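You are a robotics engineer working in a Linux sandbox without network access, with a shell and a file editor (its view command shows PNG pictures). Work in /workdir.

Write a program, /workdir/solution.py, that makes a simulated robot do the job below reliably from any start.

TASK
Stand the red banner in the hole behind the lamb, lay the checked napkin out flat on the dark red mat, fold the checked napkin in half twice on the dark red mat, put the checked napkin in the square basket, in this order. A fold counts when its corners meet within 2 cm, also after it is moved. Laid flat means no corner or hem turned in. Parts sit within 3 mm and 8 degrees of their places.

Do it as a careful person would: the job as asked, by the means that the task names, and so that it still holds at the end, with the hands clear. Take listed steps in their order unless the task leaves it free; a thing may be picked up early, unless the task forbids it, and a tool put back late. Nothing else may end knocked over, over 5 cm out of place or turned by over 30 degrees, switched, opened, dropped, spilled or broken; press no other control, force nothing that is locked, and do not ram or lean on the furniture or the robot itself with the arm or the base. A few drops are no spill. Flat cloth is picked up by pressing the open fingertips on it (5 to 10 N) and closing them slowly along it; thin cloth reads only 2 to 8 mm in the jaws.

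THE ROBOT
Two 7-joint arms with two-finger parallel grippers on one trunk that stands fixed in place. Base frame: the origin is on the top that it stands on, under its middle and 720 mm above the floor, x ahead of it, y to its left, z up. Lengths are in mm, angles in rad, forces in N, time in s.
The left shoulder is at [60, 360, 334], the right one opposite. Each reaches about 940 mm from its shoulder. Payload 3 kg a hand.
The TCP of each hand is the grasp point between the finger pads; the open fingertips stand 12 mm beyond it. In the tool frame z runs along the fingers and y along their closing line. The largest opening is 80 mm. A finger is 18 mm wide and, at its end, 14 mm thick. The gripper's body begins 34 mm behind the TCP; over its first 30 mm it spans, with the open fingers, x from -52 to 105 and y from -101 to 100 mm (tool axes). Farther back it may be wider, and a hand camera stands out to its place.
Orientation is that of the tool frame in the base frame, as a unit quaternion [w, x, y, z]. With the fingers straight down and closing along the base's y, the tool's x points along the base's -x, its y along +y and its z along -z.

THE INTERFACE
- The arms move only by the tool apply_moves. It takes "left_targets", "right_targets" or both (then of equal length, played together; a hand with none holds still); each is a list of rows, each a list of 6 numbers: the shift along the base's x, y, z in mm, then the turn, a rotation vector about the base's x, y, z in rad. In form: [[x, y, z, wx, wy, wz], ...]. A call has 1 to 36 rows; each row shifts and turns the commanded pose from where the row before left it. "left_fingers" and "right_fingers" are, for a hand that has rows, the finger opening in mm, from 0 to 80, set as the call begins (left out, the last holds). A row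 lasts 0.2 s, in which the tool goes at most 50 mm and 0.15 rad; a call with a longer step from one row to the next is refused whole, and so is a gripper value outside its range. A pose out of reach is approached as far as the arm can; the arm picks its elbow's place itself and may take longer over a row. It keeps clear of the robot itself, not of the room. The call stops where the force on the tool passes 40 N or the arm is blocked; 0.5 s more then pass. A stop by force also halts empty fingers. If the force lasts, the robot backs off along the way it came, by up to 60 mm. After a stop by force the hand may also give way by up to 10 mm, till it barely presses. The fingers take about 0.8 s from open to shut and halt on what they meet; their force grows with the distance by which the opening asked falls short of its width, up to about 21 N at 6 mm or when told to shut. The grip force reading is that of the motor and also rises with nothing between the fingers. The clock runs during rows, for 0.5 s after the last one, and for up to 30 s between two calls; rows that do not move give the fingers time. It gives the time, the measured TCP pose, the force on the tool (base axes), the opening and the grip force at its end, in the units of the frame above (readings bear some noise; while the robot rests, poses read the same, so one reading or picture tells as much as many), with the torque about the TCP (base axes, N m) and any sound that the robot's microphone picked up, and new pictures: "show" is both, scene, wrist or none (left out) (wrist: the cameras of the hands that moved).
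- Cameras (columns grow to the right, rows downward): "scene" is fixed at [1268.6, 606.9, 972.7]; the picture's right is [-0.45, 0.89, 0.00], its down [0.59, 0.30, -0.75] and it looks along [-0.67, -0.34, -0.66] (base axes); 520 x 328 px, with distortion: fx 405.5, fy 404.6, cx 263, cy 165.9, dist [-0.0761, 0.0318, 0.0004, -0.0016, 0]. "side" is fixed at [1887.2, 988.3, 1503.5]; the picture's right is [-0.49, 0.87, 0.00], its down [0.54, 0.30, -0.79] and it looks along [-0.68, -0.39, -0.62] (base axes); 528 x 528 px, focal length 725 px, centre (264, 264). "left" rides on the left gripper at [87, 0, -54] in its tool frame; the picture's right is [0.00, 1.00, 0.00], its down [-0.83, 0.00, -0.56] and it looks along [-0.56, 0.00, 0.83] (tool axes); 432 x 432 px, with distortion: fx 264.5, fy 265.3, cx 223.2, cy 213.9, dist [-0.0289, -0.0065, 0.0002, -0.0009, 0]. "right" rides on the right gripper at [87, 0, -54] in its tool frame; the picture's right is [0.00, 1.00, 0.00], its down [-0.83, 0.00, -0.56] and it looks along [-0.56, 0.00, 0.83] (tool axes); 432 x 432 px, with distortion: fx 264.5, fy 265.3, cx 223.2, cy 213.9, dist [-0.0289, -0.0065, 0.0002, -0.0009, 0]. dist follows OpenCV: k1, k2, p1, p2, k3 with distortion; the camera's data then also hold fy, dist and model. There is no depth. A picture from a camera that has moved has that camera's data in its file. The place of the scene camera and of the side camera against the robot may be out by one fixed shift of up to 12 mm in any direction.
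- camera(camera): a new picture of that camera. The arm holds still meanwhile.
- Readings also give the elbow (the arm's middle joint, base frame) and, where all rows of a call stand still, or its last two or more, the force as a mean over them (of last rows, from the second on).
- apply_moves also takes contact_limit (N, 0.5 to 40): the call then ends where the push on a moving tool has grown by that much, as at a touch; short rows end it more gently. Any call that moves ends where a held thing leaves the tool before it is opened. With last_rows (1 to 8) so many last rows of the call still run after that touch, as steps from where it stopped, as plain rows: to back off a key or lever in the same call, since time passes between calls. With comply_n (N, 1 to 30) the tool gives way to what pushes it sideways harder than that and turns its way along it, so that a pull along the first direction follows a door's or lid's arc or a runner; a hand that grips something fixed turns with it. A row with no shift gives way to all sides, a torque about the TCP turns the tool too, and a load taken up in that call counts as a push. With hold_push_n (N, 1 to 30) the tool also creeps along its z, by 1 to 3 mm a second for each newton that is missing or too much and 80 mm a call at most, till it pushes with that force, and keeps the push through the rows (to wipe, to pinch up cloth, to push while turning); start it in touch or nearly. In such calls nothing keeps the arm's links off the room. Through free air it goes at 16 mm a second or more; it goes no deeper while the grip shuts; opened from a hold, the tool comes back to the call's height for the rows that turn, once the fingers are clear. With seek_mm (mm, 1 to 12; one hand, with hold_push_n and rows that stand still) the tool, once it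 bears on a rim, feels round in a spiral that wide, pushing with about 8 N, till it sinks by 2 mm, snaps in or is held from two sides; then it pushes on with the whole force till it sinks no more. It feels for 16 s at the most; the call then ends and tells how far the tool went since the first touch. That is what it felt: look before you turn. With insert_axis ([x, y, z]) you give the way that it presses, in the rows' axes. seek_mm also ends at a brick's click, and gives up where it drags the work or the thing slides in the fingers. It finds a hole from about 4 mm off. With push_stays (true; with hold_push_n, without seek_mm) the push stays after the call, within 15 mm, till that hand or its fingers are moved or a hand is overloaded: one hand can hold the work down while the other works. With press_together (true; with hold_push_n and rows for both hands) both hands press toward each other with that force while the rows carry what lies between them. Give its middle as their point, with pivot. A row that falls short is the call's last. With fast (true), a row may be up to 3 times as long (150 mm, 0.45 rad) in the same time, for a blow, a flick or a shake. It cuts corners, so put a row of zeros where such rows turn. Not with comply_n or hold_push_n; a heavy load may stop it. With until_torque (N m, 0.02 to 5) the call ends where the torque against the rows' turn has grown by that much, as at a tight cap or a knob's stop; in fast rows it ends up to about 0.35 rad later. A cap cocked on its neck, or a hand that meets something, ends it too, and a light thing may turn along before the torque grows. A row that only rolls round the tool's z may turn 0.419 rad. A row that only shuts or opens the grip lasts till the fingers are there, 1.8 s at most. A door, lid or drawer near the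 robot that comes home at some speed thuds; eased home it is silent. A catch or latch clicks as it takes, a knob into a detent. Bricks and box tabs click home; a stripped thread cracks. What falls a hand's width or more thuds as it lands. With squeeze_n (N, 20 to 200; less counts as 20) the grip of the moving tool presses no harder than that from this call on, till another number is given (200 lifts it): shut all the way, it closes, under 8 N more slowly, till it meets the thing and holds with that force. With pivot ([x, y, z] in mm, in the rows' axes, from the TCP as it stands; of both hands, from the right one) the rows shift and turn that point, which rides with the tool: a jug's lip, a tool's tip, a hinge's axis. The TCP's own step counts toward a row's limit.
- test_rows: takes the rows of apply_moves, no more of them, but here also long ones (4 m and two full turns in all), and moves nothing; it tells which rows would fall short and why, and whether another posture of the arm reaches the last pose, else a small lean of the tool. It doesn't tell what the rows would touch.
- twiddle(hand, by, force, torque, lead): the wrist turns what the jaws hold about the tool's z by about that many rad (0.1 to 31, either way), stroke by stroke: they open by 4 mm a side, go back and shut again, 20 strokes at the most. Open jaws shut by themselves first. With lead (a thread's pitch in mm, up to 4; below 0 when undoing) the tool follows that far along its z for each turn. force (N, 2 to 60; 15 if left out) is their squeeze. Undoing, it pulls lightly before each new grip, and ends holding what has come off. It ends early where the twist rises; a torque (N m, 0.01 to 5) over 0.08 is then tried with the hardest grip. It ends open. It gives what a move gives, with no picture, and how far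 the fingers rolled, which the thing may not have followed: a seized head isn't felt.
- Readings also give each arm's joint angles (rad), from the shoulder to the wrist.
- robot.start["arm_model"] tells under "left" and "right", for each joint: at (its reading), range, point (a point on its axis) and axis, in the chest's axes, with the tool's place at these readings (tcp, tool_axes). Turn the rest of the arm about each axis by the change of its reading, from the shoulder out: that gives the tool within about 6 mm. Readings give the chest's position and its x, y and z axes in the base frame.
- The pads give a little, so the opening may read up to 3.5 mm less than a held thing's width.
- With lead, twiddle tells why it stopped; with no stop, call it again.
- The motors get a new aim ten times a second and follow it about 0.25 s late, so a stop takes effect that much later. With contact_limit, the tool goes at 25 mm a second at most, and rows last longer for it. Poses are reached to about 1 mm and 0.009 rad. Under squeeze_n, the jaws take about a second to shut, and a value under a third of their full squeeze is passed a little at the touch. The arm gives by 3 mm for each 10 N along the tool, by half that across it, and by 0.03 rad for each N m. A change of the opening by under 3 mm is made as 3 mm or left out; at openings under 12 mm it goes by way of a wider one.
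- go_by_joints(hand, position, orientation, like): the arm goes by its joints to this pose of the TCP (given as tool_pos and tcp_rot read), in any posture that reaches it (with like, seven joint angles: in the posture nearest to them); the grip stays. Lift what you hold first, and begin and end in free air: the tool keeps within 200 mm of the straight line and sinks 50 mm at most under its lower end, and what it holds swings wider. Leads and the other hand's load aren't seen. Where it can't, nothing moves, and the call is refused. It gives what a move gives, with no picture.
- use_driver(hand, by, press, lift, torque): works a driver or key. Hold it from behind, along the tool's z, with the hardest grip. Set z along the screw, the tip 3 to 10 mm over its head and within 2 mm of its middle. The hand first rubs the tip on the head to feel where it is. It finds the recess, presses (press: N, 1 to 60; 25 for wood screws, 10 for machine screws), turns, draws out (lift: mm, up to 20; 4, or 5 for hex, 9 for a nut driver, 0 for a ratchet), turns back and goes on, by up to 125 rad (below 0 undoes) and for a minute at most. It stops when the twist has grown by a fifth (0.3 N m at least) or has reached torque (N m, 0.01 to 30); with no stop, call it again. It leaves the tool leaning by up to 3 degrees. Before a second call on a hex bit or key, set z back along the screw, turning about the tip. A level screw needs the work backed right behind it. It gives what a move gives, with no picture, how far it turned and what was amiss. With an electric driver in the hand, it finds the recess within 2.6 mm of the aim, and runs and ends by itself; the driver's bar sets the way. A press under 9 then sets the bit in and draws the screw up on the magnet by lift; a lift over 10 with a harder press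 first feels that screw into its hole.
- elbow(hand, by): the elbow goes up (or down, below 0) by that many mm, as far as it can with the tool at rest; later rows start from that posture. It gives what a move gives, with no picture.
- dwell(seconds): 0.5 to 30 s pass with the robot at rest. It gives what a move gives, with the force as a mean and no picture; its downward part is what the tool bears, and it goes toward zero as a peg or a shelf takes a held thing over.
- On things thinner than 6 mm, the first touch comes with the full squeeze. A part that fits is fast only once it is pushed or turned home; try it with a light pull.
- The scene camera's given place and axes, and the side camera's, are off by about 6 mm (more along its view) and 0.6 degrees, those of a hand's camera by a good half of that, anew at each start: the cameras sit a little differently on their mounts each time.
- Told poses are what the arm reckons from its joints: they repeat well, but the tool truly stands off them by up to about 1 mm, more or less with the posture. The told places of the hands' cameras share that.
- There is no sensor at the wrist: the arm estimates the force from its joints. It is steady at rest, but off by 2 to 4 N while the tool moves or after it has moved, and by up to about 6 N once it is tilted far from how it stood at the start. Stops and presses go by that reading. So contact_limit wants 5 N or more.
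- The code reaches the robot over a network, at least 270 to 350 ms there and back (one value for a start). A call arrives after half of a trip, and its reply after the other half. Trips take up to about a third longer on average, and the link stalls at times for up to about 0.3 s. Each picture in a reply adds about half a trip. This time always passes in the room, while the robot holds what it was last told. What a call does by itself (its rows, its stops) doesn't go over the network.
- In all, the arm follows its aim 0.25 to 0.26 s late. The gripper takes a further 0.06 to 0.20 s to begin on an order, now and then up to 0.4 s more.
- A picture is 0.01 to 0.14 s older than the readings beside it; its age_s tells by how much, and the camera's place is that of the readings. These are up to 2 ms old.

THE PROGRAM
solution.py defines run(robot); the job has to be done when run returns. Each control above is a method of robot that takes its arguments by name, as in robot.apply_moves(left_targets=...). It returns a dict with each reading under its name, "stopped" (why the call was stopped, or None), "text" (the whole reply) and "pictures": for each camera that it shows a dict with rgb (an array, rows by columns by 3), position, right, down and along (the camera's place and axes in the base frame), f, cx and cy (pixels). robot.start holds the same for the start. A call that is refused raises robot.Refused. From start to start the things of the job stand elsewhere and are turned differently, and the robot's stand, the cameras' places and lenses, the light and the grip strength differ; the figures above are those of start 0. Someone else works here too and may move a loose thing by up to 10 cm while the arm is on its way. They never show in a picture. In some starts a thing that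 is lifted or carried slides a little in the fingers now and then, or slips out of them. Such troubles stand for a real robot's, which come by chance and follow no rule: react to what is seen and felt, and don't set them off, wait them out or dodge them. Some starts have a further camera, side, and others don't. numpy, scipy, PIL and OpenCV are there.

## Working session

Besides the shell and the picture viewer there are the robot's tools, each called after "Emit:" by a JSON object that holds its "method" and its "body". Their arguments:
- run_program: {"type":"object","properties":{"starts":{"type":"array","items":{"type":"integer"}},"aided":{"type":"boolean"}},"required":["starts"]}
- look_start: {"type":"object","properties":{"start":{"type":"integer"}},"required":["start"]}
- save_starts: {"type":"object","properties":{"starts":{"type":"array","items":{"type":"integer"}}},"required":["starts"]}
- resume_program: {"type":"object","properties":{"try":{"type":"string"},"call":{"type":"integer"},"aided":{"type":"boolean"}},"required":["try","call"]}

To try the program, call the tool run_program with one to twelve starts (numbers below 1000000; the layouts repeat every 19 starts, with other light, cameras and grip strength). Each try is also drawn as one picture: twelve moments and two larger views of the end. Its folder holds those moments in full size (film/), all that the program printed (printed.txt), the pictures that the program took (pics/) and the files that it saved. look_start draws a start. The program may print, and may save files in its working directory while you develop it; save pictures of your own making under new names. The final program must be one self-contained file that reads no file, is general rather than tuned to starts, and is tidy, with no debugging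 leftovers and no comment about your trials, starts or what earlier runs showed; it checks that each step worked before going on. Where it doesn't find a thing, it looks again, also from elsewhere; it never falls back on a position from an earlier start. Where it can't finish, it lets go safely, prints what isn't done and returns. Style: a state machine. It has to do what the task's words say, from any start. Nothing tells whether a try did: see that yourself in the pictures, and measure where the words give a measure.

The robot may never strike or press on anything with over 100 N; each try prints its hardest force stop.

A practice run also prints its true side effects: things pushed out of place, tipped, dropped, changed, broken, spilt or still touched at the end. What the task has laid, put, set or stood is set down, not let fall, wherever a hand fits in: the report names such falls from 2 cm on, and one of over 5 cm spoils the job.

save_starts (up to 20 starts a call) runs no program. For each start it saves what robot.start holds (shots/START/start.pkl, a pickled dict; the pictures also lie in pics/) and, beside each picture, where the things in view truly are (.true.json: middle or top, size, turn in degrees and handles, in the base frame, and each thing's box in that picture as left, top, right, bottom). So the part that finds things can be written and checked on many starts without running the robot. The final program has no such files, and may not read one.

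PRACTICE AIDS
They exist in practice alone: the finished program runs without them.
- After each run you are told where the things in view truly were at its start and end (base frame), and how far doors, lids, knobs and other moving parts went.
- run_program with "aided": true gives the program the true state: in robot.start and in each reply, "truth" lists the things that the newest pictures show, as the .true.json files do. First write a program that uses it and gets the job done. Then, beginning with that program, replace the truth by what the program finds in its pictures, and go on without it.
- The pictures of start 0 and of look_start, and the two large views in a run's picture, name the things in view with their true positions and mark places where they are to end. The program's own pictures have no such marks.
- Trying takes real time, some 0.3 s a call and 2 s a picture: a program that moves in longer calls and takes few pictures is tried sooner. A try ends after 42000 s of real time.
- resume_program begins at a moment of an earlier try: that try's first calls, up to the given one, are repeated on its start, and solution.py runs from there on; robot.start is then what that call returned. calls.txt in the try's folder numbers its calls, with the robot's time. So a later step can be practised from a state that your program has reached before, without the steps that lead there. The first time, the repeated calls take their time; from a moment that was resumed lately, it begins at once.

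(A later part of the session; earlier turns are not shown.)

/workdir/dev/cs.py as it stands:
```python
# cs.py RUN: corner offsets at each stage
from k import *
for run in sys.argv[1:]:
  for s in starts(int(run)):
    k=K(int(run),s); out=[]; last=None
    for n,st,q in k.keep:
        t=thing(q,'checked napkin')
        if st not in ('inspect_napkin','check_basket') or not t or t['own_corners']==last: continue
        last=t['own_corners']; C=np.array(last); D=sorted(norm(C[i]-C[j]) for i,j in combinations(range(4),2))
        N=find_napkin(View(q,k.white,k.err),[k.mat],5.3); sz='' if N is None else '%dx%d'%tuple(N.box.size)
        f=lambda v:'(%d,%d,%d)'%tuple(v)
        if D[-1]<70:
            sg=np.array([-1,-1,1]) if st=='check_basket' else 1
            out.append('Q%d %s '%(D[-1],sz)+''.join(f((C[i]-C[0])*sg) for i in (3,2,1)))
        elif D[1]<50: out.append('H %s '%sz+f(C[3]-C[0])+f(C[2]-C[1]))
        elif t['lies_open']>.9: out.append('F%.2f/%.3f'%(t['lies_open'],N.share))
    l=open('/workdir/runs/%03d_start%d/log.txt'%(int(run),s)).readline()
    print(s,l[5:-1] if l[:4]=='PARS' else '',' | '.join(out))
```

Emit:
{"method": "run_program", "body": {"starts": [166,167,168,169,170,171,172,173,174,175,176,177], "aided": true}}

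```text
start 166: the program ran to its end; ended at 88 s after 31 calls; force stops 0; side effects: none; picture: runs/088_start166/film.png
truly, at the start (base frame, mm): plaster lamb middle [251.0, 217.0, 40.0], turned -159.0 degrees; easter banner middle [406.0, 202.0, 73.0], turned -100.0 degrees; checked napkin middle [599.0, 322.0, 11.0], its own corners [[504.0, 440.0, 1.0], [507.0, 224.0, 1.0], [690.0, 192.0, 1.0], [683.0, 427.0, 1.0]], 48% lying open; dark red mat top [420.0, -154.0, 4.0], turned -91.0 degrees; square basket top [361.0, 413.0, 5.0], turned -90.0 degrees; square basket middle [361.0, 413.0, 15.0], turned -90.0 degrees; white egg middle [546.0, 742.0, 71.0], turned 0.0 degrees; dark red mat middle [420.0, -154.0, 2.0], turned -91.0 degrees; banner block middle [411.0, 229.0, 12.0], turned -100.0 degrees; white egg middle [494.0, 794.0, 71.0], turned 0.0 degrees; dye bowl middle [290.0, 750.0, 80.0], turned 0.0 degrees; boiled egg tray middle [520.0, 820.0, 50.0], turned 90.0 degrees; white egg middle [546.0, 846.0, 71.0], turned 0.0 degrees
truly, at the end (base frame, mm): plaster lamb middle [251.0, 217.0, 40.0], turned -159.0 degrees; easter banner middle [315.0, 217.0, 71.0], turned -38.0 degrees; checked napkin middle [443.0, -124.0, 9.0], its own corners [[562.0, 41.0, 5.0], [443.0, -6.0, 5.0], [384.0, -297.0, 12.0], [578.0, -191.0, 5.0]], 65% lying open; dark red mat top [420.0, -154.0, 4.0], turned -91.0 degrees; square basket top [361.0, 413.0, 5.0], turned -90.0 degrees; small t-shirt middle [369.0, -584.0, 52.0], its own corners (two of the hem, then the upper outer ends) [[479.0, -559.0, 55.0], [476.0, -634.0, 49.0], [397.0, -651.0, 51.0], [400.0, -521.0, 52.0]], the middle of its top edge [480.0, -582.0, 51.0], 29% lying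 open; folded t-shirt middle [376.0, -582.0, 31.0], turned -89.0 degrees; folded t-shirt middle [387.0, -589.0, 10.0], turned -91.0 degrees; dark red mat middle [420.0, -154.0, 2.0], turned -91.0 degrees
{ir:16,on:2} find plan [0.48] fetc [0.65] t=88 real 115

start 167: the program ran to its end; ended at 307 s after 105 calls; force stops 0; side effects: none; picture: runs/088_start167/film.png
truly, at the start (base frame, mm): plaster lamb middle [286.0, 211.0, 40.0], turned -159.0 degrees; easter banner middle [460.0, 209.0, 73.0], turned -105.0 degrees; checked napkin middle [599.0, 322.0, 11.0], its own corners [[504.0, 440.0, 1.0], [507.0, 224.0, 1.0], [690.0, 192.0, 1.0], [683.0, 427.0, 1.0]], 48% lying open; dark red mat top [432.0, -155.0, 4.0], turned -90.0 degrees; square basket top [361.0, 413.0, 5.0], turned -90.0 degrees; dark red mat middle [432.0, -155.0, 2.0], turned -90.0 degrees; square basket middle [361.0, 413.0, 15.0], turned -90.0 degrees; white egg middle [546.0, 742.0, 71.0], turned 0.0 degrees; dye bowl middle [290.0, 750.0, 80.0], turned 0.0 degrees; banner block middle [467.0, 235.0, 12.0], turned -105.0 degrees; white egg middle [494.0, 794.0, 71.0], turned 0.0 degrees; boiled egg tray middle [520.0, 820.0, 50.0], turned 90.0 degrees
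truly, at the end (base frame, mm): plaster lamb middle [286.0, 211.0, 40.0], turned -159.0 degrees; easter banner middle [352.0, 216.0, 71.0], turned -23.0 degrees; checked napkin middle [366.0, 405.0, 17.0], its own corners [[275.0, 390.0, 6.0], [272.0, 366.0, 10.0], [273.0, 378.0, 8.0], [274.0, 382.0, 6.0]], 19% lying open; dark red mat top [432.0, -155.0, 4.0], turned -90.0 degrees; square basket top [361.0, 413.0, 5.0], turned -90.0 degrees; square basket middle [361.0, 413.0, 15.0], turned -90.0 degrees; banner block middle [467.0, 235.0, 12.0], turned -105.0 degrees; small t-shirt middle [369.0, -584.0, 52.0], its own corners (two of the hem, then the upper outer ends) [[479.0, -559.0, 55.0], [476.0, -634.0, 49.0], [397.0, -651.0, 51.0], [400.0, -521.0, 52.0]], the middle of its top edge [480.0, -582.0, 51.0], 29% lying open; folded t-shirt middle [376.0, -582.0, 31.0], turned -89.0 degrees; folded t-shirt middle [387.0, -589.0, 10.0], turned -91.0 degrees; white egg middle [546.0, 742.0, 71.0], turned 0.0 degrees; dye bowl middle [290.0, 750.0, 80.0], turned 0.0 degrees; white egg middle [494.0, 794.0, 71.0], turned 0.0 degrees; dark red mat middle [432.0, -155.0, 2.0], turned -90.0 degrees
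check_basket: the napkin does not lie folded in the basket
{ir:22,on:2} find plan [0.48] fetc [0.76] spre [1.00] fold [0.53/7,14] fold [0.26/19] pre=0.19/28 tow_ [0.19/25] [0.19/25] t=307 real 611

start 168: the program ran to its end; ended at 354 s after 118 calls; force stops 0; side effects: none; picture: runs/088_start168/film.png
truly, at the start (base frame, mm): plaster lamb middle [229.0, 228.0, 40.0], turned -163.0 degrees; easter banner middle [341.0, 224.0, 73.0], turned -95.0 degrees; checked napkin middle [599.0, 322.0, 11.0], its own corners [[504.0, 440.0, 1.0], [507.0, 224.0, 1.0], [690.0, 192.0, 1.0], [683.0, 427.0, 1.0]], 48% lying open; dark red mat top [404.0, -149.0, 4.0], turned -91.0 degrees; square basket top [361.0, 413.0, 5.0], turned -90.0 degrees; square basket middle [361.0, 413.0, 15.0], turned -90.0 degrees; banner block middle [343.0, 251.0, 12.0], turned -95.0 degrees; dark red mat middle [404.0, -149.0, 2.0], turned -91.0 degrees; dye bowl middle [290.0, 750.0, 80.0], turned 0.0 degrees; white egg middle [546.0, 742.0, 71.0], turned 0.0 degrees; white egg middle [494.0, 794.0, 71.0], turned 0.0 degrees
truly, at the end (base frame, mm): plaster lamb middle [229.0, 228.0, 40.0], turned -163.0 degrees; easter banner middle [294.0, 227.0, 71.0], turned -33.0 degrees; checked napkin middle [364.0, 421.0, 13.0], its own corners [[283.0, 356.0, 9.0], [291.0, 358.0, 10.0], [291.0, 357.0, 9.0], [289.0, 356.0, 8.0]], 25% lying open; dark red mat top [404.0, -149.0, 4.0], turned -91.0 degrees; square basket top [361.0, 413.0, 5.0], turned -90.0 degrees; square basket middle [361.0, 413.0, 15.0], turned -90.0 degrees; banner block middle [343.0, 252.0, 12.0], turned -94.0 degrees; small t-shirt middle [369.0, -584.0, 52.0], its own corners (two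 of the hem, then the upper outer ends) [[479.0, -559.0, 55.0], [476.0, -634.0, 49.0], [397.0, -651.0, 51.0], [400.0, -521.0, 52.0]], the middle of its top edge [480.0, -582.0, 51.0], 29% lying open; folded t-shirt middle [376.0, -582.0, 31.0], turned -89.0 degrees; folded t-shirt middle [387.0, -589.0, 10.0], turned -91.0 degrees
{ir:19,on:-2} find plan [0.48] fetc [0.78] spre [1.00] spre [0.97] fold [0.52/9,12] fold [0.26/21] pre=0.24/11 tow_ [0.25/8] t=354 real 710

start 169: the program ran to its end; ended at 296 s after 99 calls; force stops 0; side effects: none; picture: runs/088_start169/film.png
truly, at the start (base frame, mm): plaster lamb middle [267.0, 217.0, 40.0], turned -179.0 degrees; easter banner middle [392.0, 206.0, 73.0], turned -73.0 degrees; checked napkin middle [599.0, 322.0, 11.0], its own corners [[504.0, 440.0, 1.0], [507.0, 224.0, 1.0], [690.0, 192.0, 1.0], [683.0, 427.0, 1.0]], 48% lying open; dark red mat top [424.0, -152.0, 4.0], turned -92.0 degrees; square basket top [361.0, 413.0, 5.0], turned -90.0 degrees; square basket middle [361.0, 413.0, 15.0], turned -90.0 degrees; banner block middle [383.0, 232.0, 12.0], turned -73.0 degrees; dye bowl middle [290.0, 750.0, 80.0], turned 0.0 degrees; dark red mat middle [424.0, -152.0, 2.0], turned -92.0 degrees; white egg middle [546.0, 742.0, 71.0], turned 0.0 degrees
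truly, at the end (base frame, mm): plaster lamb middle [267.0, 217.0, 40.0], turned -179.0 degrees; easter banner middle [335.0, 204.0, 71.0], turned -30.0 degrees; checked napkin middle [359.0, 416.0, 12.0], its own corners [[275.0, 377.0, 11.0], [290.0, 353.0, 8.0], [288.0, 361.0, 7.0], [281.0, 365.0, 6.0]], 26% lying open; dark red mat top [424.0, -152.0, 4.0], turned -92.0 degrees; square basket top [361.0, 413.0, 5.0], turned -90.0 degrees; square basket middle [361.0, 413.0, 15.0], turned -90.0 degrees; banner block middle [383.0, 232.0, 12.0], turned -73.0 degrees; small t-shirt middle [369.0, -584.0, 52.0], its own corners (two of the hem, then the upper outer ends) [[479.0, -559.0, 55.0], [476.0, -634.0, 49.0], [397.0, -651.0, 51.0], [400.0, -521.0, 52.0]], the middle of its top edge [480.0, -582.0, 51.0], 29% lying open; folded t-shirt middle [376.0, -582.0, 31.0], turned -89.0 degrees; folded t-shirt middle [387.0, -589.0, 10.0], turned -91.0 degrees; white egg middle [546.0, 742.0, 71.0], turned 0.0 degrees; dye bowl middle [290.0, 750.0, 80.0], turned 0.0 degrees; white egg middle [494.0, 794.0, 71.0], turned 0.0 degrees; dark red mat middle [424.0, -152.0, 2.0], turned -92.0 degrees
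{ir:16,on:2} find plan [0.48] fetc [0.73] spre [1.00] fold [0.53/5,8] fold [0.27/15] pre=0.25/25 tow_ [0.26/28] t=296 real 600

start 170: the program ran to its end; ended at 323 s after 106 calls; force stops 0; side effects: none; picture: runs/088_start170/film.png
truly, at the start (base frame, mm): plaster lamb middle [271.0, 226.0, 40.0], turned 153.0 degrees; easter banner middle [408.0, 218.0, 73.0], turned -81.0 degrees; checked napkin middle [599.0, 322.0, 11.0], its own corners [[504.0, 440.0, 1.0], [507.0, 224.0, 1.0], [690.0, 192.0, 1.0], [683.0, 427.0, 1.0]], 48% lying open; dark red mat top [406.0, -148.0, 4.0], turned -91.0 degrees; square basket top [361.0, 413.0, 5.0], turned -90.0 degrees; square basket middle [361.0, 413.0, 15.0], turned -90.0 degrees; dye bowl middle [290.0, 750.0, 80.0], turned 0.0 degrees; white egg middle [546.0, 742.0, 71.0], turned 0.0 degrees; white egg middle [494.0, 794.0, 71.0], turned 0.0 degrees; banner block middle [404.0, 245.0, 12.0], turned -81.0 degrees; boiled egg tray middle [520.0, 820.0, 50.0], turned 90.0 degrees; dark red mat middle [406.0, -148.0, 2.0], turned -91.0 degrees; white egg middle [546.0, 846.0, 71.0], turned 0.0 degrees
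truly, at the end (base frame, mm): plaster lamb middle [271.0, 226.0, 40.0], turned 153.0 degrees; easter banner middle [333.0, 191.0, 71.0], turned -33.0 degrees; checked napkin middle [374.0, 409.0, 18.0], its own corners [[286.0, 380.0, 6.0], [272.0, 369.0, 6.0], [274.0, 369.0, 6.0], [294.0, 367.0, 6.0]], 18% lying open; dark red mat top [406.0, -148.0, 4.0], turned -91.0 degrees; square basket top [361.0, 413.0, 5.0], turned -90.0 degrees; square basket middle [361.0, 413.0, 15.0], turned -90.0 degrees; banner block middle [404.0, 245.0, 12.0], turned -81.0 degrees; small t-shirt middle [369.0, -584.0, 52.0], its own corners (two of the hem, then the upper outer ends) [[479.0, -559.0, 55.0], [476.0, -634.0, 49.0], [397.0, -651.0, 51.0], [400.0, -521.0, 52.0]], the middle of its top edge [480.0, -582.0, 51.0], 29% lying open; folded t-shirt middle [376.0, -582.0, 31.0], turned -89.0 degrees; folded t-shirt middle [387.0, -589.0, 10.0], turned -91.0 degrees; dye bowl middle [290.0, 750.0, 80.0], turned 0.0 degrees
check_basket: the napkin does not lie folded in the basket
{ir:22,on:2} find plan [0.48] fetc [0.75] spre [1.00] fold [0.52/8,11] fold [0.28/13] pre=0.16/25 tow_ [0.18/22] [0.18/22] t=322 real 623

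start 171: the program ran to its end; ended at 248 s after 81 calls; force stops 0; side effects: none; picture: runs/088_start171/film.png
truly, at the start (base frame, mm): plaster lamb middle [226.0, 230.0, 40.0], turned 152.0 degrees; easter banner middle [435.0, 214.0, 73.0], turned -84.0 degrees; checked napkin middle [599.0, 322.0, 11.0], its own corners [[504.0, 440.0, 1.0], [507.0, 224.0, 1.0], [690.0, 192.0, 1.0], [683.0, 427.0, 1.0]], 48% lying open; dark red mat top [447.0, -151.0, 4.0], turned -90.0 degrees; square basket top [361.0, 413.0, 5.0], turned -90.0 degrees; square basket middle [361.0, 413.0, 15.0], turned -90.0 degrees; dye bowl middle [290.0, 750.0, 80.0], turned 0.0 degrees; white egg middle [546.0, 742.0, 71.0], turned 0.0 degrees; dark red mat middle [447.0, -151.0, 2.0], turned -90.0 degrees; white egg middle [494.0, 794.0, 71.0], turned 0.0 degrees; banner block middle [432.0, 241.0, 12.0], turned -84.0 degrees
truly, at the end (base frame, mm): plaster lamb middle [226.0, 230.0, 40.0], turned 152.0 degrees; easter banner middle [287.0, 193.0, 71.0], turned -37.0 degrees; checked napkin middle [534.0, -53.0, 8.0], its own corners [[472.0, 38.0, 5.0], [458.0, -6.0, 10.0], [457.0, 2.0, 7.0], [464.0, 28.0, 5.0]], 28% lying open; dark red mat top [447.0, -151.0, 4.0], turned -90.0 degrees; square basket top [361.0, 413.0, 5.0], turned -90.0 degrees; dark red mat middle [447.0, -151.0, 2.0], turned -90.0 degrees; small t-shirt middle [369.0, -584.0, 52.0], its own corners (two of the hem, then the upper outer ends) [[479.0, -559.0, 55.0], [476.0, -634.0, 49.0], [397.0, -651.0, 51.0], [400.0, -521.0, 52.0]], the middle of its top edge [480.0, -582.0, 51.0], 29% lying open; folded t-shirt middle [376.0, -582.0, 31.0], turned -89.0 degrees; folded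 t-shirt middle [387.0, -589.0, 10.0], turned -91.0 degrees; banner block middle [432.0, 242.0, 12.0], turned -84.0 degrees
{ir:19,on:-2} find plan [0.48] fetc [0.75] spre [0.99] fold [0.50/5,8] fold [0.28/46] t=247 real 453

start 172: the program ran to its end; ended at 314 s after 104 calls; force stops 0; side effects: none; picture: runs/088_start172/film.png
truly, at the start (base frame, mm): plaster lamb middle [292.0, 217.0, 40.0], turned 162.0 degrees; easter banner middle [437.0, 200.0, 73.0], turned -83.0 degrees; checked napkin middle [599.0, 322.0, 11.0], its own corners [[504.0, 440.0, 1.0], [507.0, 224.0, 1.0], [690.0, 192.0, 1.0], [683.0, 427.0, 1.0]], 48% lying open; dark red mat top [414.0, -150.0, 4.0], turned -90.0 degrees; square basket top [361.0, 413.0, 5.0], turned -90.0 degrees; square basket middle [361.0, 413.0, 15.0], turned -90.0 degrees; dye bowl middle [290.0, 750.0, 80.0], turned 0.0 degrees; banner block middle [433.0, 227.0, 12.0], turned -83.0 degrees; dark red mat middle [414.0, -150.0, 2.0], turned -90.0 degrees; white egg middle [546.0, 742.0, 71.0], turned 0.0 degrees; white egg middle [494.0, 794.0, 71.0], turned 0.0 degrees
truly, at the end (base frame, mm): plaster lamb middle [291.0, 217.0, 40.0], turned 162.0 degrees; easter banner middle [358.0, 190.0, 71.0], turned -29.0 degrees; checked napkin middle [358.0, 410.0, 14.0], its own corners [[265.0, 368.0, 12.0], [272.0, 370.0, 15.0], [274.0, 358.0, 11.0], [274.0, 359.0, 6.0]], 22% lying open; dark red mat top [414.0, -150.0, 4.0], turned -90.0 degrees; square basket top [361.0, 413.0, 5.0], turned -90.0 degrees; square basket middle [361.0, 413.0, 15.0], turned -90.0 degrees; banner block middle [432.0, 227.0, 12.0], turned -83.0 degrees; small t-shirt middle [369.0, -584.0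, 52.0], its own corners (two of the hem, then the upper outer ends) [[479.0, -559.0, 55.0], [476.0, -634.0, 49.0], [397.0, -651.0, 51.0], [400.0, -521.0, 52.0]], the middle of its top edge [480.0, -582.0, 51.0], 29% lying open; folded t-shirt middle [376.0, -582.0, 31.0], turned -89.0 degrees; folded t-shirt middle [387.0, -589.0, 10.0], turned -91.0 degrees; white egg middle [546.0, 742.0, 71.0], turned 0.0 degrees; dye bowl middle [290.0, 750.0, 80.0], turned 0.0 degrees; white egg middle [494.0, 794.0, 71.0], turned 0.0 degrees
check_basket: the napkin does not lie folded in the basket
{ir:16,on:2} find plan [0.48] fetc [0.72] spre [0.99] fold [0.52/6,8] fold [0.27/23] pre=0.21/25 tow_ [0.22/14] [0.22/14] t=314 real 640

start 173: the program ran to its end; ended at 323 s after 104 calls; force stops 0; side effects: none; picture: runs/088_start173/film.png
truly, at the start (base frame, mm): plaster lamb middle [277.0, 204.0, 40.0], turned -178.0 degrees; easter banner middle [411.0, 214.0, 73.0], turned -78.0 degrees; checked napkin middle [599.0, 322.0, 11.0], its own corners [[504.0, 440.0, 1.0], [507.0, 224.0, 1.0], [690.0, 192.0, 1.0], [683.0, 427.0, 1.0]], 48% lying open; dark red mat top [414.0, -145.0, 4.0], turned -89.0 degrees; square basket top [361.0, 413.0, 5.0], turned -90.0 degrees; square basket middle [361.0, 413.0, 15.0], turned -90.0 degrees; white egg middle [546.0, 742.0, 71.0], turned 0.0 degrees; dye bowl middle [290.0, 750.0, 80.0], turned 0.0 degrees; dark red mat middle [414.0, -145.0, 2.0], turned -89.0 degrees; white egg middle [494.0, 794.0, 71.0], turned 0.0 degrees; banner block middle [406.0, 241.0, 12.0], turned -78.0 degrees; boiled egg tray middle [520.0, 820.0, 50.0], turned 90.0 degrees; white egg middle [546.0, 846.0, 71.0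], turned 0.0 degrees
truly, at the end (base frame, mm): plaster lamb middle [277.0, 204.0, 40.0], turned -178.0 degrees; easter banner middle [346.0, 192.0, 71.0], turned -28.0 degrees; checked napkin middle [374.0, 409.0, 17.0], its own corners [[279.0, 382.0, 10.0], [287.0, 361.0, 10.0], [287.0, 364.0, 8.0], [285.0, 362.0, 6.0]], 20% lying open; dark red mat top [414.0, -145.0, 4.0], turned -89.0 degrees; square basket top [361.0, 413.0, 5.0], turned -90.0 degrees; square basket middle [361.0, 413.0, 15.0], turned -90.0 degrees; banner block middle [406.0, 240.0, 12.0], turned -79.0 degrees; small t-shirt middle [369.0, -584.0, 52.0], its own corners (two of the hem, then the upper outer ends) [[479.0, -559.0, 55.0], [476.0, -634.0, 49.0], [397.0, -651.0, 51.0], [400.0, -521.0, 52.0]], the middle of its top edge [480.0, -582.0, 51.0], 29% lying open; folded t-shirt middle [376.0, -582.0, 31.0], turned -89.0 degrees; folded t-shirt middle [387.0, -589.0, 10.0], turned -91.0 degrees; white egg middle [546.0, 742.0, 71.0], turned 0.0 degrees; dye bowl middle [290.0, 750.0, 80.0], turned 0.0 degrees; white egg middle [494.0, 794.0, 71.0], turned 0.0 degrees
check_basket: the napkin does not lie folded in the basket
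{ir:22,on:2} find plan [0.48] fetc [0.71] spre [1.00] fold [0.52/6,9] fold [0.27/15] pre=0.19/15 tow_ [0.20/22] [0.20/22] t=323 real 619

start 174: the program ran to its end; ended at 306 s after 100 calls; force stops 0; side effects: none; picture: runs/088_start174/film.png
truly, at the start (base frame, mm): plaster lamb middle [225.0, 224.0, 40.0], turned 161.0 degrees; easter banner middle [430.0, 217.0, 73.0], turned -98.0 degrees; checked napkin middle [599.0, 322.0, 11.0], its own corners [[504.0, 440.0, 1.0], [507.0, 224.0, 1.0], [690.0, 192.0, 1.0], [683.0, 427.0, 1.0]], 48% lying open; dark red mat top [419.0, -157.0, 4.0], turned -89.0 degrees; square basket top [361.0, 413.0, 5.0], turned -90.0 degrees; square basket middle [361.0, 413.0, 15.0], turned -90.0 degrees; banner block middle [433.0, 244.0, 12.0], turned -98.0 degrees; dye bowl middle [290.0, 750.0, 80.0], turned 0.0 degrees; white egg middle [546.0, 742.0, 71.0], turned 0.0 degrees; white egg middle [494.0, 794.0, 71.0], turned 0.0 degrees; dark red mat middle [419.0, -157.0, 2.0], turned -89.0 degrees
truly, at the end (base frame, mm): plaster lamb middle [224.0, 225.0, 40.0], turned 162.0 degrees; easter banner middle [290.0, 196.0, 71.0], turned -35.0 degrees; checked napkin middle [365.0, 424.0, 10.0], its own corners [[276.0, 367.0, 6.0], [296.0, 357.0, 6.0], [295.0, 369.0, 8.0], [282.0, 369.0, 7.0]], 28% lying open; dark red mat top [419.0, -157.0, 4.0], turned -89.0 degrees; square basket top [361.0, 413.0, 5.0], turned -90.0 degrees; square basket middle [361.0, 413.0, 15.0], turned -90.0 degrees; banner block middle [433.0, 244.0, 12.0], turned -98.0 degrees; small t-shirt middle [369.0, -584.0, 52.0], its own corners (two of the hem, then the upper outer ends) [[479.0, -559.0, 55.0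], [476.0, -634.0, 49.0], [397.0, -651.0, 51.0], [400.0, -521.0, 52.0]], the middle of its top edge [480.0, -582.0, 51.0], 29% lying open; folded t-shirt middle [376.0, -582.0, 31.0], turned -89.0 degrees; folded t-shirt middle [387.0, -589.0, 10.0], turned -91.0 degrees; white egg middle [546.0, 742.0, 71.0], turned 0.0 degrees; dye bowl middle [290.0, 750.0, 80.0], turned 0.0 degrees; white egg middle [494.0, 794.0, 71.0], turned 0.0 degrees; dark red mat middle [419.0, -157.0, 2.0], turned -89.0 degrees
{ir:19,on:-2} find plan [0.48] fetc [0.77] spre [1.00] fold [0.52/7,10] fold [0.28/32] pre=0.27/19 tow_ [0.28/22] t=306 real 615

start 175: the program ran to its end; ended at 330 s after 108 calls; force stops 0; side effects: none; picture: runs/088_start175/film.png
truly, at the start (base frame, mm): plaster lamb middle [275.0, 246.0, 40.0], turned 169.0 degrees; easter banner middle [432.0, 209.0, 73.0], turned -103.0 degrees; checked napkin middle [599.0, 322.0, 11.0], its own corners [[504.0, 440.0, 1.0], [507.0, 224.0, 1.0], [690.0, 192.0, 1.0], [683.0, 427.0, 1.0]], 48% lying open; dark red mat top [438.0, -153.0, 4.0], turned -91.0 degrees; square basket top [361.0, 413.0, 5.0], turned -90.0 degrees; square basket middle [361.0, 413.0, 15.0], turned -90.0 degrees; white egg middle [546.0, 742.0, 71.0], turned 0.0 degrees; banner block middle [438.0, 236.0, 12.0], turned -103.0 degrees; dark red mat middle [438.0, -153.0, 2.0], turned -91.0 degrees; dye bowl middle [290.0, 750.0, 80.0], turned 0.0 degrees
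truly, at the end (base frame, mm): plaster lamb middle [275.0, 246.0, 40.0], turned 169.0 degrees; easter banner middle [344.0, 226.0, 71.0], turned -25.0 degrees; checked napkin middle [376.0, 408.0, 17.0], its own corners [[489.0, 506.0, 12.0], [263.0, 388.0, 9.0], [261.0, 393.0, 6.0], [278.0, 387.0, 6.0]], 29% lying open; dark red mat top [438.0, -153.0, 4.0], turned -91.0 degrees; square basket top [361.0, 413.0, 5.0], turned -90.0 degrees; square basket middle [361.0, 413.0, 15.0], turned -90.0 degrees; banner block middle [438.0, 235.0, 12.0], turned -103.0 degrees; small t-shirt middle [369.0, -584.0, 52.0], its own corners (two of the hem, then the upper outer ends) [[479.0, -559.0, 55.0], [476.0, -634.0, 49.0], [397.0, -651.0, 51.0], [400.0, -521.0, 52.0]], the middle of its top edge [480.0, -582.0, 51.0], 29% lying open; folded t-shirt middle [376.0, -582.0, 31.0], turned -89.0 degrees; white egg middle [546.0, 742.0, 71.0], turned 0.0 degrees; dye bowl middle [290.0, 750.0, 80.0], turned 0.0 degrees; white egg middle [494.0, 794.0, 71.0], turned 0.0 degrees; dark red mat middle [438.0, -153.0, 2.0], turned -91.0 degrees; boiled egg tray middle [520.0, 820.0, 50.0], turned 90.0 degrees
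check_basket: the basket is not to be seen
{ir:16,on:2} find plan [0.48] fetc [0.76] spre [0.99] fold [0.52/5,10] fold [0.27/19] pre=0.27/6,11 tow_ [0.29/6,15] [0.29/6,15] t=330 real 634

start 176: the program ran to its end; ended at 314 s after 100 calls; force stops 0; side effects: none; picture: runs/088_start176/film.png
truly, at the start (base frame, mm): plaster lamb middle [269.0, 225.0, 40.0], turned 163.0 degrees; easter banner middle [439.0, 226.0, 73.0], turned -88.0 degrees; checked napkin middle [599.0, 322.0, 11.0], its own corners [[504.0, 440.0, 1.0], [507.0, 224.0, 1.0], [690.0, 192.0, 1.0], [683.0, 427.0, 1.0]], 48% lying open; dark red mat top [398.0, -149.0, 4.0], turned -90.0 degrees; square basket top [361.0, 413.0, 5.0], turned -90.0 degrees; square basket middle [361.0, 413.0, 15.0], turned -90.0 degrees; white egg middle [546.0, 742.0, 71.0], turned 0.0 degrees; dye bowl middle [290.0, 750.0, 80.0], turned 0.0 degrees; white egg middle [494.0, 794.0, 71.0], turned 0.0 degrees; banner block middle [438.0, 254.0, 12.0], turned -88.0 degrees; boiled egg tray middle [520.0, 820.0, 50.0], turned 90.0 degrees; white egg middle [546.0, 846.0, 71.0], turned 0.0 degrees; dark red mat middle [398.0, -149.0, 2.0], turned -90.0 degrees; white egg middle [494.0, 898.0, 71.0], turned 0.0 degrees
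truly, at the end (base frame, mm): plaster lamb middle [269.0, 225.0, 40.0], turned 163.0 degrees; easter banner middle [335.0, 198.0, 71.0], turned -34.0 degrees; checked napkin middle [376.0, 418.0, 15.0], its own corners [[296.0, 356.0, 6.0], [300.0, 356.0, 12.0], [299.0, 358.0, 8.0], [301.0, 355.0, 6.0]], 23% lying open; dark red mat top [398.0, -149.0, 4.0], turned -90.0 degrees; square basket top [361.0, 413.0, 5.0], turned -90.0 degrees; square basket middle [361.0, 413.0, 15.0], turned -90.0 degrees; banner block middle [438.0, 253.0, 12.0], turned -88.0 degrees; small t-shirt middle [369.0, -584.0, 52.0], its own corners (two of the hem, then the upper outer ends) [[479.0, -559.0, 55.0], [476.0, -634.0, 49.0], [397.0, -651.0, 51.0], [400.0, -521.0, 52.0]], the middle of its top edge [480.0, -582.0, 51.0], 29% lying open; folded t-shirt middle [376.0, -582.0, 31.0], turned -89.0 degrees; folded t-shirt middle [387.0, -589.0, 10.0], turned -91.0 degrees; white egg middle [546.0, 742.0, 71.0], turned 0.0 degrees; dye bowl middle [290.0, 750.0, 80.0], turned 0.0 degrees; white egg middle [494.0, 794.0, 71.0], turned 0.0 degrees; boiled egg tray middle [520.0, 820.0, 50.0], turned 90.0 degrees
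{ir:22,on:2} find plan [0.48] fetc [0.73] spre [1.00] fold [0.52/4,10] fold [0.27/14] pre=0.23/23 tow_ [0.23/7] t=313 real 612

start 177: the program ran to its end; ended at 258 s after 88 calls; force stops 0; side effects: none; picture: runs/088_start177/film.png
truly, at the start (base frame, mm): plaster lamb middle [268.0, 437.0, 40.0], turned 177.0 degrees; easter banner middle [476.0, 413.0, 73.0], turned -57.0 degrees; checked napkin middle [599.0, 522.0, 11.0], its own corners [[504.0, 640.0, 1.0], [507.0, 424.0, 1.0], [690.0, 392.0, 1.0], [683.0, 627.0, 1.0]], 48% lying open; dark red mat top [394.0, 46.0, 4.0], turned -91.0 degrees; square basket top [361.0, 613.0, 5.0], turned -90.0 degrees; dark red mat middle [394.0, 46.0, 2.0], turned -91.0 degrees; dye bowl middle [290.0, 950.0, 80.0], turned 0.0 degrees; square basket middle [361.0, 613.0, 15.0], turned -90.0 degrees
truly, at the end (base frame, mm): plaster lamb middle [268.0, 437.0, 40.0], turned 176.0 degrees; easter banner middle [340.0, 438.0, 71.0], turned 11.0 degrees; checked napkin middle [478.0, -33.0, 6.0], its own corners [[636.0, 121.0, 5.0], [336.0, 117.0, 6.0], [331.0, -175.0, 5.0], [625.0, -174.0, 5.0]], 98% lying open; dark red mat top [394.0, 46.0, 4.0], turned -91.0 degrees; square basket top [361.0, 613.0, 5.0], turned -90.0 degrees; small t-shirt middle [369.0, -384.0, 52.0], its own corners (two of the hem, then the upper outer ends) [[479.0, -359.0, 55.0], [476.0, -434.0, 49.0], [397.0, -451.0, 51.0], [400.0, -321.0, 52.0]], the middle of its top edge [480.0, -382.0, 51.0], 29% lying open; folded t-shirt middle [376.0, -382.0, 31.0], turned -89.0 degrees; folded t-shirt middle [387.0, -389.0, 10.0], turned -91.0 degrees; dark red mat middle [394.0, 46.0, 2.0], turned -91.0 degrees
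{ir:19,on:-2} find plan [0.48] fetc [0.76] spre [0.98] spre [0.93] spre [0.98] t=258 real 477
```

```bash
cd /workdir/dev; python3 cs.py 88
```

```text
166 {ir:16,on:2} 
167 {ir:22,on:2} F1.00/0.961 | H 310x157 (-4,-6,0)(-8,1,-11) | Q19 154x161 (-7,-6,0)(-11,-13,0)(-6,-14,12) | Q24 140x140 (1,8,0)(2,12,2)(3,24,4)
168 {ir:19,on:-2} F1.00/0.943 | F0.97/0.929 | H 309x154 (-6,-7,0)(-7,-1,-10) | Q20 154x160 (-1,-6,1)(-8,-14,0)(-3,-15,14) | Q8 142x142 (-6,0,-1)(-8,-1,0)(-8,-2,1)
169 {ir:16,on:2} F1.00/0.957 | H 310x155 (-6,-5,0)(-4,-1,-2) | Q15 157x158 (-3,-6,1)(-8,-13,1)(-3,-11,7) | Q28 142x145 (-6,12,-5)(-13,16,-4)(-15,24,-3)
170 {ir:22,on:2} F1.00/0.956 | H 306x156 (-8,-7,0)(-8,-2,0) | Q13 161x154 (-5,-12,1)(-10,0,2)(-4,-1,2) | Q22 179x100 (-8,13,0)(12,11,0)(14,11,0)
171 {ir:19,on:-2} F0.99/0.965 | H 311x156 (-7,4,0)(-3,-3,-2) | Q46 153x184 (-8,-10,0)(-15,-36,2)(-14,-44,5)
172 {ir:16,on:2} F0.99/0.951 | H 309x156 (-6,-6,0)(-6,-1,0) | Q22 158x163 (-7,-7,0)(-16,-16,3)(-9,-15,4) | Q14 141x146 (-9,9,-6)(-9,10,-1)(-7,-2,3)
173 {ir:22,on:2} F1.00/0.954 | H 309x157 (-6,-7,0)(-6,-1,-1) | Q15 155x157 (-3,-3,0)(-7,-12,2)(-5,-14,3) | Q22 137x139 (-6,20,-4)(-8,18,-2)(-8,21,0)
174 {ir:19,on:-2} F1.00/0.957 | H 312x156 (-7,-7,0)(-6,-4,0) | Q32 157x179 (-10,-10,0)(-16,-28,2)(-11,-28,3) | Q22 152x147 (-6,-2,1)(-19,-2,2)(-20,10,0)
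175 {ir:16,on:2} F0.99/0.961 | H 312x156 (-8,-6,0)(-5,0,-1) | Q19 160x160 (-10,-16,0)(-15,-12,1)(-10,-10,2) | H 246x123 (-211,-119,-6)(-2,5,-3)
176 {ir:22,on:2} F1.00/0.959 | H 311x157 (-8,-6,0)(-4,-1,-1) | Q13 161x156 (-2,-6,1)(-8,-11,1)(-4,-11,3) | Q7 144x134 (-5,1,0)(-3,-2,2)(-4,0,6)
177 {ir:19,on:-2} F0.98/0.941 | F0.93/0.895 | F0.98/0.940
```

```bash
cd /workdir/dev; python3 qv.py 88 tow 260
```

```text
(no output)
```

View /workdir/tmp/m.png

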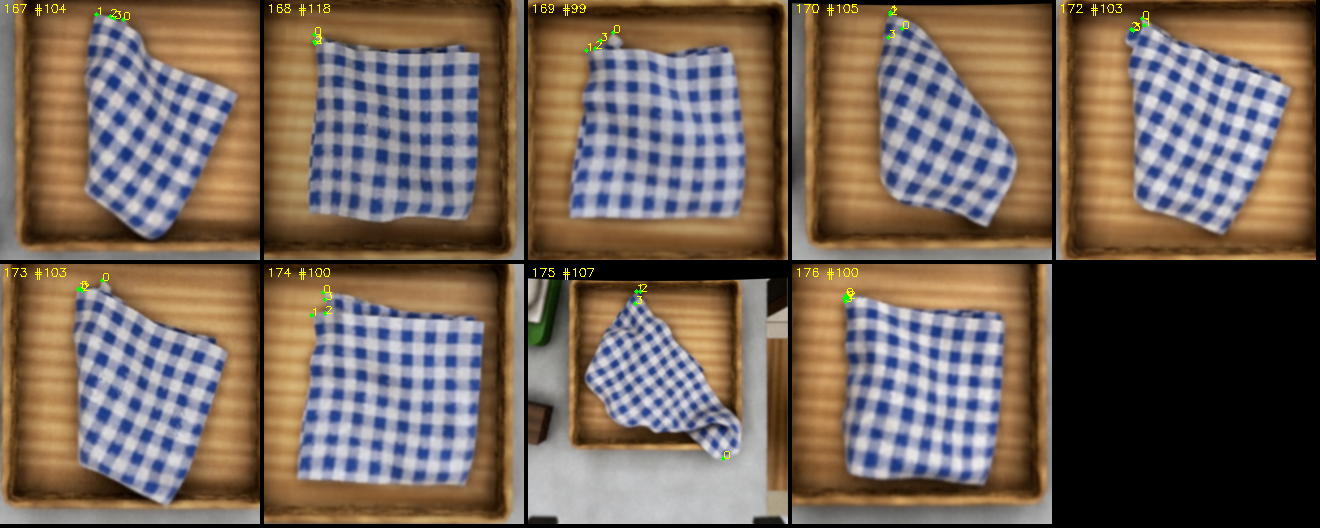

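```bash
cd /workdir/dev; ls -la --time-style=+%d_%H:%M x*.py t*.py | awk '{print $5,$6,$7}' | sort -k2 | tr '\n' ';'; echo; for i in 5 6 7 8 9 10 11 12 13 14; do echo "--- x$i"; head -c 900 x$i.py; done
```

```text
1405 03_12:31 t1.py;610 03_12:31 t2.py;2604 03_12:31 t3.py;180 03_12:31 t4.py;1887 03_12:31 t5.py;1244 03_12:31 t6.py;257 03_12:31 t7.py;1370 03_12:31 x.py;1481 03_12:31 x1.py;1117 03_12:31 x10.py;1090 03_12:31 x11.py;521 03_12:31 x12.py;175 03_12:31 x13.py;1017 03_12:31 x14.py;1129 03_12:31 x15.py;1912 03_12:31 x16.py;162 03_12:31 x17.py;1800 03_12:31 x18.py;450 03_12:31 x2.py;1457 03_12:31 x3.py;587 03_12:31 x4.py;1135 03_12:31 x5.py;1106 03_12:31 x6.py;884 03_12:31 x7.py;2132 03_12:31 x8.py;1062 03_12:31 x9.py;447 03_14:13 tw.py;462 03_20:30 x20.py;1694 03_20:43 x19.py;627 03_20:50 x21.py;1843 03_21:41 x22.py;368 03_21:52 x23.py;898 03_22:03 x24.py;
--- x5

def exp(job):
    self=job; arms=job.arms; job.inspect_napkin(); STATE[0]='x'
    self.basket=Box(np.array([[251,303],[471,303],[471,523],[251,523.]]))
    place, along = self.napkin.side(0).middle_grip(12)
    inward = left_of(along); DEV['pics']=['x']
    self.pinch({LEFT: (place, tool(bearing(along) - 180))}, 48, level=7, depth=0.5, shift=at(24 * inward, 0))
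    arms.rise([LEFT], 26, step=4)
    start = arms.aim[LEFT][0][:2]
    def beside(ahead, aside=0): return self.basket.centre + (ahead, aside - 10) @ self.basket.axes
    lane = [start, start + (40, 5), (LANE_X - 20, start[1] + 50), (LANE_X, start[1] + 120),
            (LANE_X, beside(290, -90)[1]), (LANE_X - 10, beside(290, -25)[1]), beside(250), beside(200)]
    W=[(at(p, 26), tool(course - 90)) for p, course in towing(lane, bearing(-inward))]
    for part in (W[:3],W[3:-10],W[-10:]): arms.follow({LEFT: part}, step=16)
    for--- x6

def exp(job):
    self=job; arms=job.arms; job.inspect_napkin(); STATE[0]='x'
    ridge = self.pinch_ridge([self.napkin.side(facing).middle_grip(12) for facing in (0, 180)], 43)
    DEV['pics']=['x']
    start=self.work_place()+(0,100); facing=-90
    ridge.square_up()
    self.arms.rise(BOTH, 170, step=18)
    ridge.lead(start, facing, [(0, 170)] * 2, step=20)
    ridge.lead(start, facing, [(0, 170)] * 5, step=20)
    ridge.lead(start, facing, [(0, 170)] * 20, step=20)
    ridge.length+=3
    ridge.lead(start, facing, [(0, 170)] * 10, step=20)
    ridge.lead(start, facing, [(0, 215),(0,170)] * 4, step=49)
    ridge.lead(start, facing, [(20, 170),(-20,170)] * 3+[(0,170)]*8, step=45)
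    ridge.lead(start, facing, [(5, 150), (22, 132)], step=12)
    ridge.lead(start, facing, [(140, 33)], step=12)
    ridge.lead(start, facing, [(170, 26)], step=12)
    ridge.lead(start, facing, [(180, 20.5--- x7

def exp(job):
    self=job; arms=job.arms; arms.rise(BOTH,200); job.napkin=(np.array([470,-60]),370); job.inspect_napkin(); STATE[0]='x'
    grips = [self.napkin.side(90).middle_grip(10), self.napkin.side(270).middle_grip(13)]
    DEV['pics']=['x']
    ridge = self.pinch_ridge(grips, 46, pitch=-16)
    start=self.work_place()-(90,0); facing=0
    ridge.square_up()
    self.arms.rise(BOTH, 100, step=18)
    self.arms.rise(BOTH, 170, step=18)
    ridge.lead(start, facing, [(0, 170)] * 5, step=20)
    ridge.lead(start, facing, [(5, 150), (22, 132)], step=12)
    ridge.lead(start, facing, [(140, 33)], step=12)
    ridge.lead(start, facing, [(165, 26),(175, 23)], step=[12,3])
    self.arms.set_fingers(BOTH, 40)
    ridge.lead(start, facing, [(220, 23)], step=6)
    ridge.lead(start, facing, [(220, 200)], step=25)
    job.napkin=(np.array([480,-40]),220); job.inspect_napkin()
--- x8

def exp(job):
    self=job; arms=job.arms; job.inspect_napkin(); STATE[0]='x'; M=DEV['m']
    self.basket=Box(np.array([[251,303],[471,303],[471,523],[251,523.]])); B=self.basket.centre
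    if M in 'AB':
        a=-45 if M=='A' else 45
        N=self.napkin; tip=N.outline[N.corner_toward(heading(a)).index]; out=heading(a); place=tip-(42-26)*out
        self.pinch({LEFT:(place,tool(a-90))},52,level=7,depth=0.5,shift=at(-26*out,0))
        DEV['pics']=['x']; p=arms.aim[LEFT][0][:2]
        arms.rise([LEFT],30,step=4)
        arms.follow({LEFT:[(at(p-20*out,70),None),(at(p-150*out,200),None),(at(p-150*out,260),None)]},step=15)
        arms.follow({LEFT:[((450,100,380),None),(at(B-60*out,380),None),(at(B-60*out,260),None),(None,None),(None,None)]},step=25)
        for u,z in ((-62,222),(-70,200),(0,105),(55,45),(70,27)): arms.follow({LEFT:[(at(B+u*out,z),None)]},step=10)
        arms.set_fi--- x9

def exp(job):
    arms=job.arms; STATE[0]='x'
    P={h:(arms.position(h)[:2].copy(),arms.rotation(h)) for h in BOTH}
    yaw={h:bearing(P[h][1][:,1])-90 for h in BOTH}; LOG(yaw)
    def trial(tag,hands=[RIGHT],dyaw=0,step=0.8,depth=2.5,pitch=0,roll=0,off=(0,0),w=47,**o):
        R={h:tool(yaw[h]+dyaw,pitch,roll) for h in hands}
        touch=MAT_TOP+CLOTH+0.3-min(R[hands[0]][2]@(x,0,12) for x in (-9,9))
        with suppress(Setback): arms.follow({h:[(at(P[h][0]+off,40),R[h]),(at(P[h][0]+off,touch+8),R[h]),(at(P[h][0]+off,touch+3),None)] for h in hands},step=[30,16,2.5],fingers=w)
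        n=int(np.ceil((3+depth)/step))
        LOG('--',tag)
        try: arms.send({h:[[0,0,-(3+depth)/n,0,0,0]]*n+[[0]*6]*8 for h in hands},**o); r='ok'
        except Setback as e: r=str(e)[11:18]+str(e)[str(e).find('limit'):][:15]
        print(tag,r,*["%.1f/%.0f"%(arms.position(h)[2],arms.force(h)[2]) for--- x10

def exp(job):
    arms=job.arms; STATE[0]='x'
    def trial(h,p,yaw,o={}):
        o=dict(o); step=o.pop('step',0.8); depth=o.pop('depth',2.5); pitch=o.pop('pitch',0); w=o.pop('w',47)
        R=tool(yaw,pitch)
        touch=MAT_TOP+CLOTH+0.3-min(R[2]@(x,0,12) for x in (-9,9))
        if h==RIGHT and arms.aim[LEFT][0][1]<250: arms.travel(LEFT,np.array([560,300,300.]),tool())
        if h==LEFT: job.rest_right_arm()
        if arms.aim[h][0][2]>100: arms.travel(h,at(p,100),R)
        with suppress(Setback): arms.follow({h:[(at(p,40),R),(None,None),(at(p,touch+8),R),(at(p,touch+3),None)]},step=[30,1,16,2.5],fingers=w)
        n=int(np.ceil((3+depth)/step))
        try: arms.send({h:[[0,0,-(3+depth)/n,0,0,0]]*n+[[0]*6]*6},**o); r='ok'; arms.aim[h]=(arms.aim[h][0]-(3+depth)*UP,R)
        except Setback as e: r=str(e)[11:18]+str(e)[str(e).find('limit'):][:15]
        print(h[0],p,'r%d'%norm(p--- x11

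def exp(job):
    arms=job.arms; STATE[0]='x'
    def trial(h,p,yaw,zs,w=47,**o):
        R=tool(yaw,0)
        if h==RIGHT and arms.aim[LEFT][0][1]<250: arms.travel(LEFT,np.array([560,300,300.]),tool())
        if h==LEFT: job.rest_right_arm()
        if arms.aim[h][0][2]>100: arms.travel(h,at(p,100),R)
        with suppress(Setback): arms.follow({h:[(at(p,40),R),(at(p,26),R),(at(p,21),None),(None,None),(None,None)]},step=[30,16,2.5,1,1],fingers=w)
        z0=21; out=[]
        for z in zs:
            n=max(1,int(np.ceil(abs(z-z0)/0.5)))
            try: arms.send({h:[[0,0,(z-z0)/n,0,0,0]]*n},**o); r=''
            except Setback as e: r='!'+str(e)[str(e).find('limit')+9:][:3]
            out.append('%g:%.1f/%.0f%s'%(z,arms.position(h)[2],arms.force(h)[2],r)); z0=z
            LOG(arms.reply[h+'_joint angles'],arms.reply[h+'_wrist_torque'])
            if r: break
        print(h[0],p--- x12

def exp(job):
    arms=job.arms; STATE[0]='x'; DEV['pics']=['x']
    LOG(arms.reply['text'])
    out=[]
    z0={h:arms.position(h)[2] for h in BOTH}
    for z,step in DEV['Z']:
        n=max(1,int(np.ceil(abs(z-z0[LEFT])/step)))
        try: arms.send({h:[[0,0,(z-z0[h])/n,0,0,0]]*n for h in BOTH},**DEV.get('o',{})); r=''
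        except Setback as e: r='!'+str(e)[11:]
        z0={h:z for h in BOTH}
        print(z,*['%.1f/%.0f'%(arms.position(h)[2],arms.force(h)[2]) for h in BOTH],r,_nap()[:75])
        if r: break
--- x13

def exp(job):
    arms=job.arms; STATE[0]='x'; DEV['pics']=['x']
    arms.set_fingers(BOTH,50)
    for z in (30,60,200):
        arms.rise(BOTH,z)
        print(_nap()[:75])
--- x14

def exp(job):
    arms=job.arms; STATE[0]='x'; rng=np.random.default_rng(1)
    P={h:(arms.position(h)[:2].copy(),tool(bearing(arms.rotation(h)[:,1])-90)) for h in BOTH}
    P[LEFT]=(np.array([540.4,234.0]),P[LEFT][1]); P[RIGHT]=(np.array([559.6,-39.2]),P[RIGHT][1])
    if DEV.get('elbow'):
        arms.reply=arms.robot.elbow(hand=LEFT,by=DEV['elbow']); print(arms.reply['left_joint angles'],arms.reply['left_elbow'],arms.reply['t'],arms.reply['text'].split('\n')[-1])
    ev=[]; down=[16,2.5,2.5]+[0.786]*7+[0]*3
    for i in range(DEV['n']):
        off=rng.uniform(-2,2,2)
        try:
            arms.follow({h:[(at(P[h][0]+off,41.6),P[h][1])] for h in BOTH})
            arms.send({h:[[0,0,-d,0,0,0] for d in (down+[-sum(down),0])*2] for h in BOTH})
        except Setback as e:
            ev.append(str(i)+str(e)[14:21]+str(e)[str(e).find('limit')+8:][:4])
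            with suppress(Setbac
```

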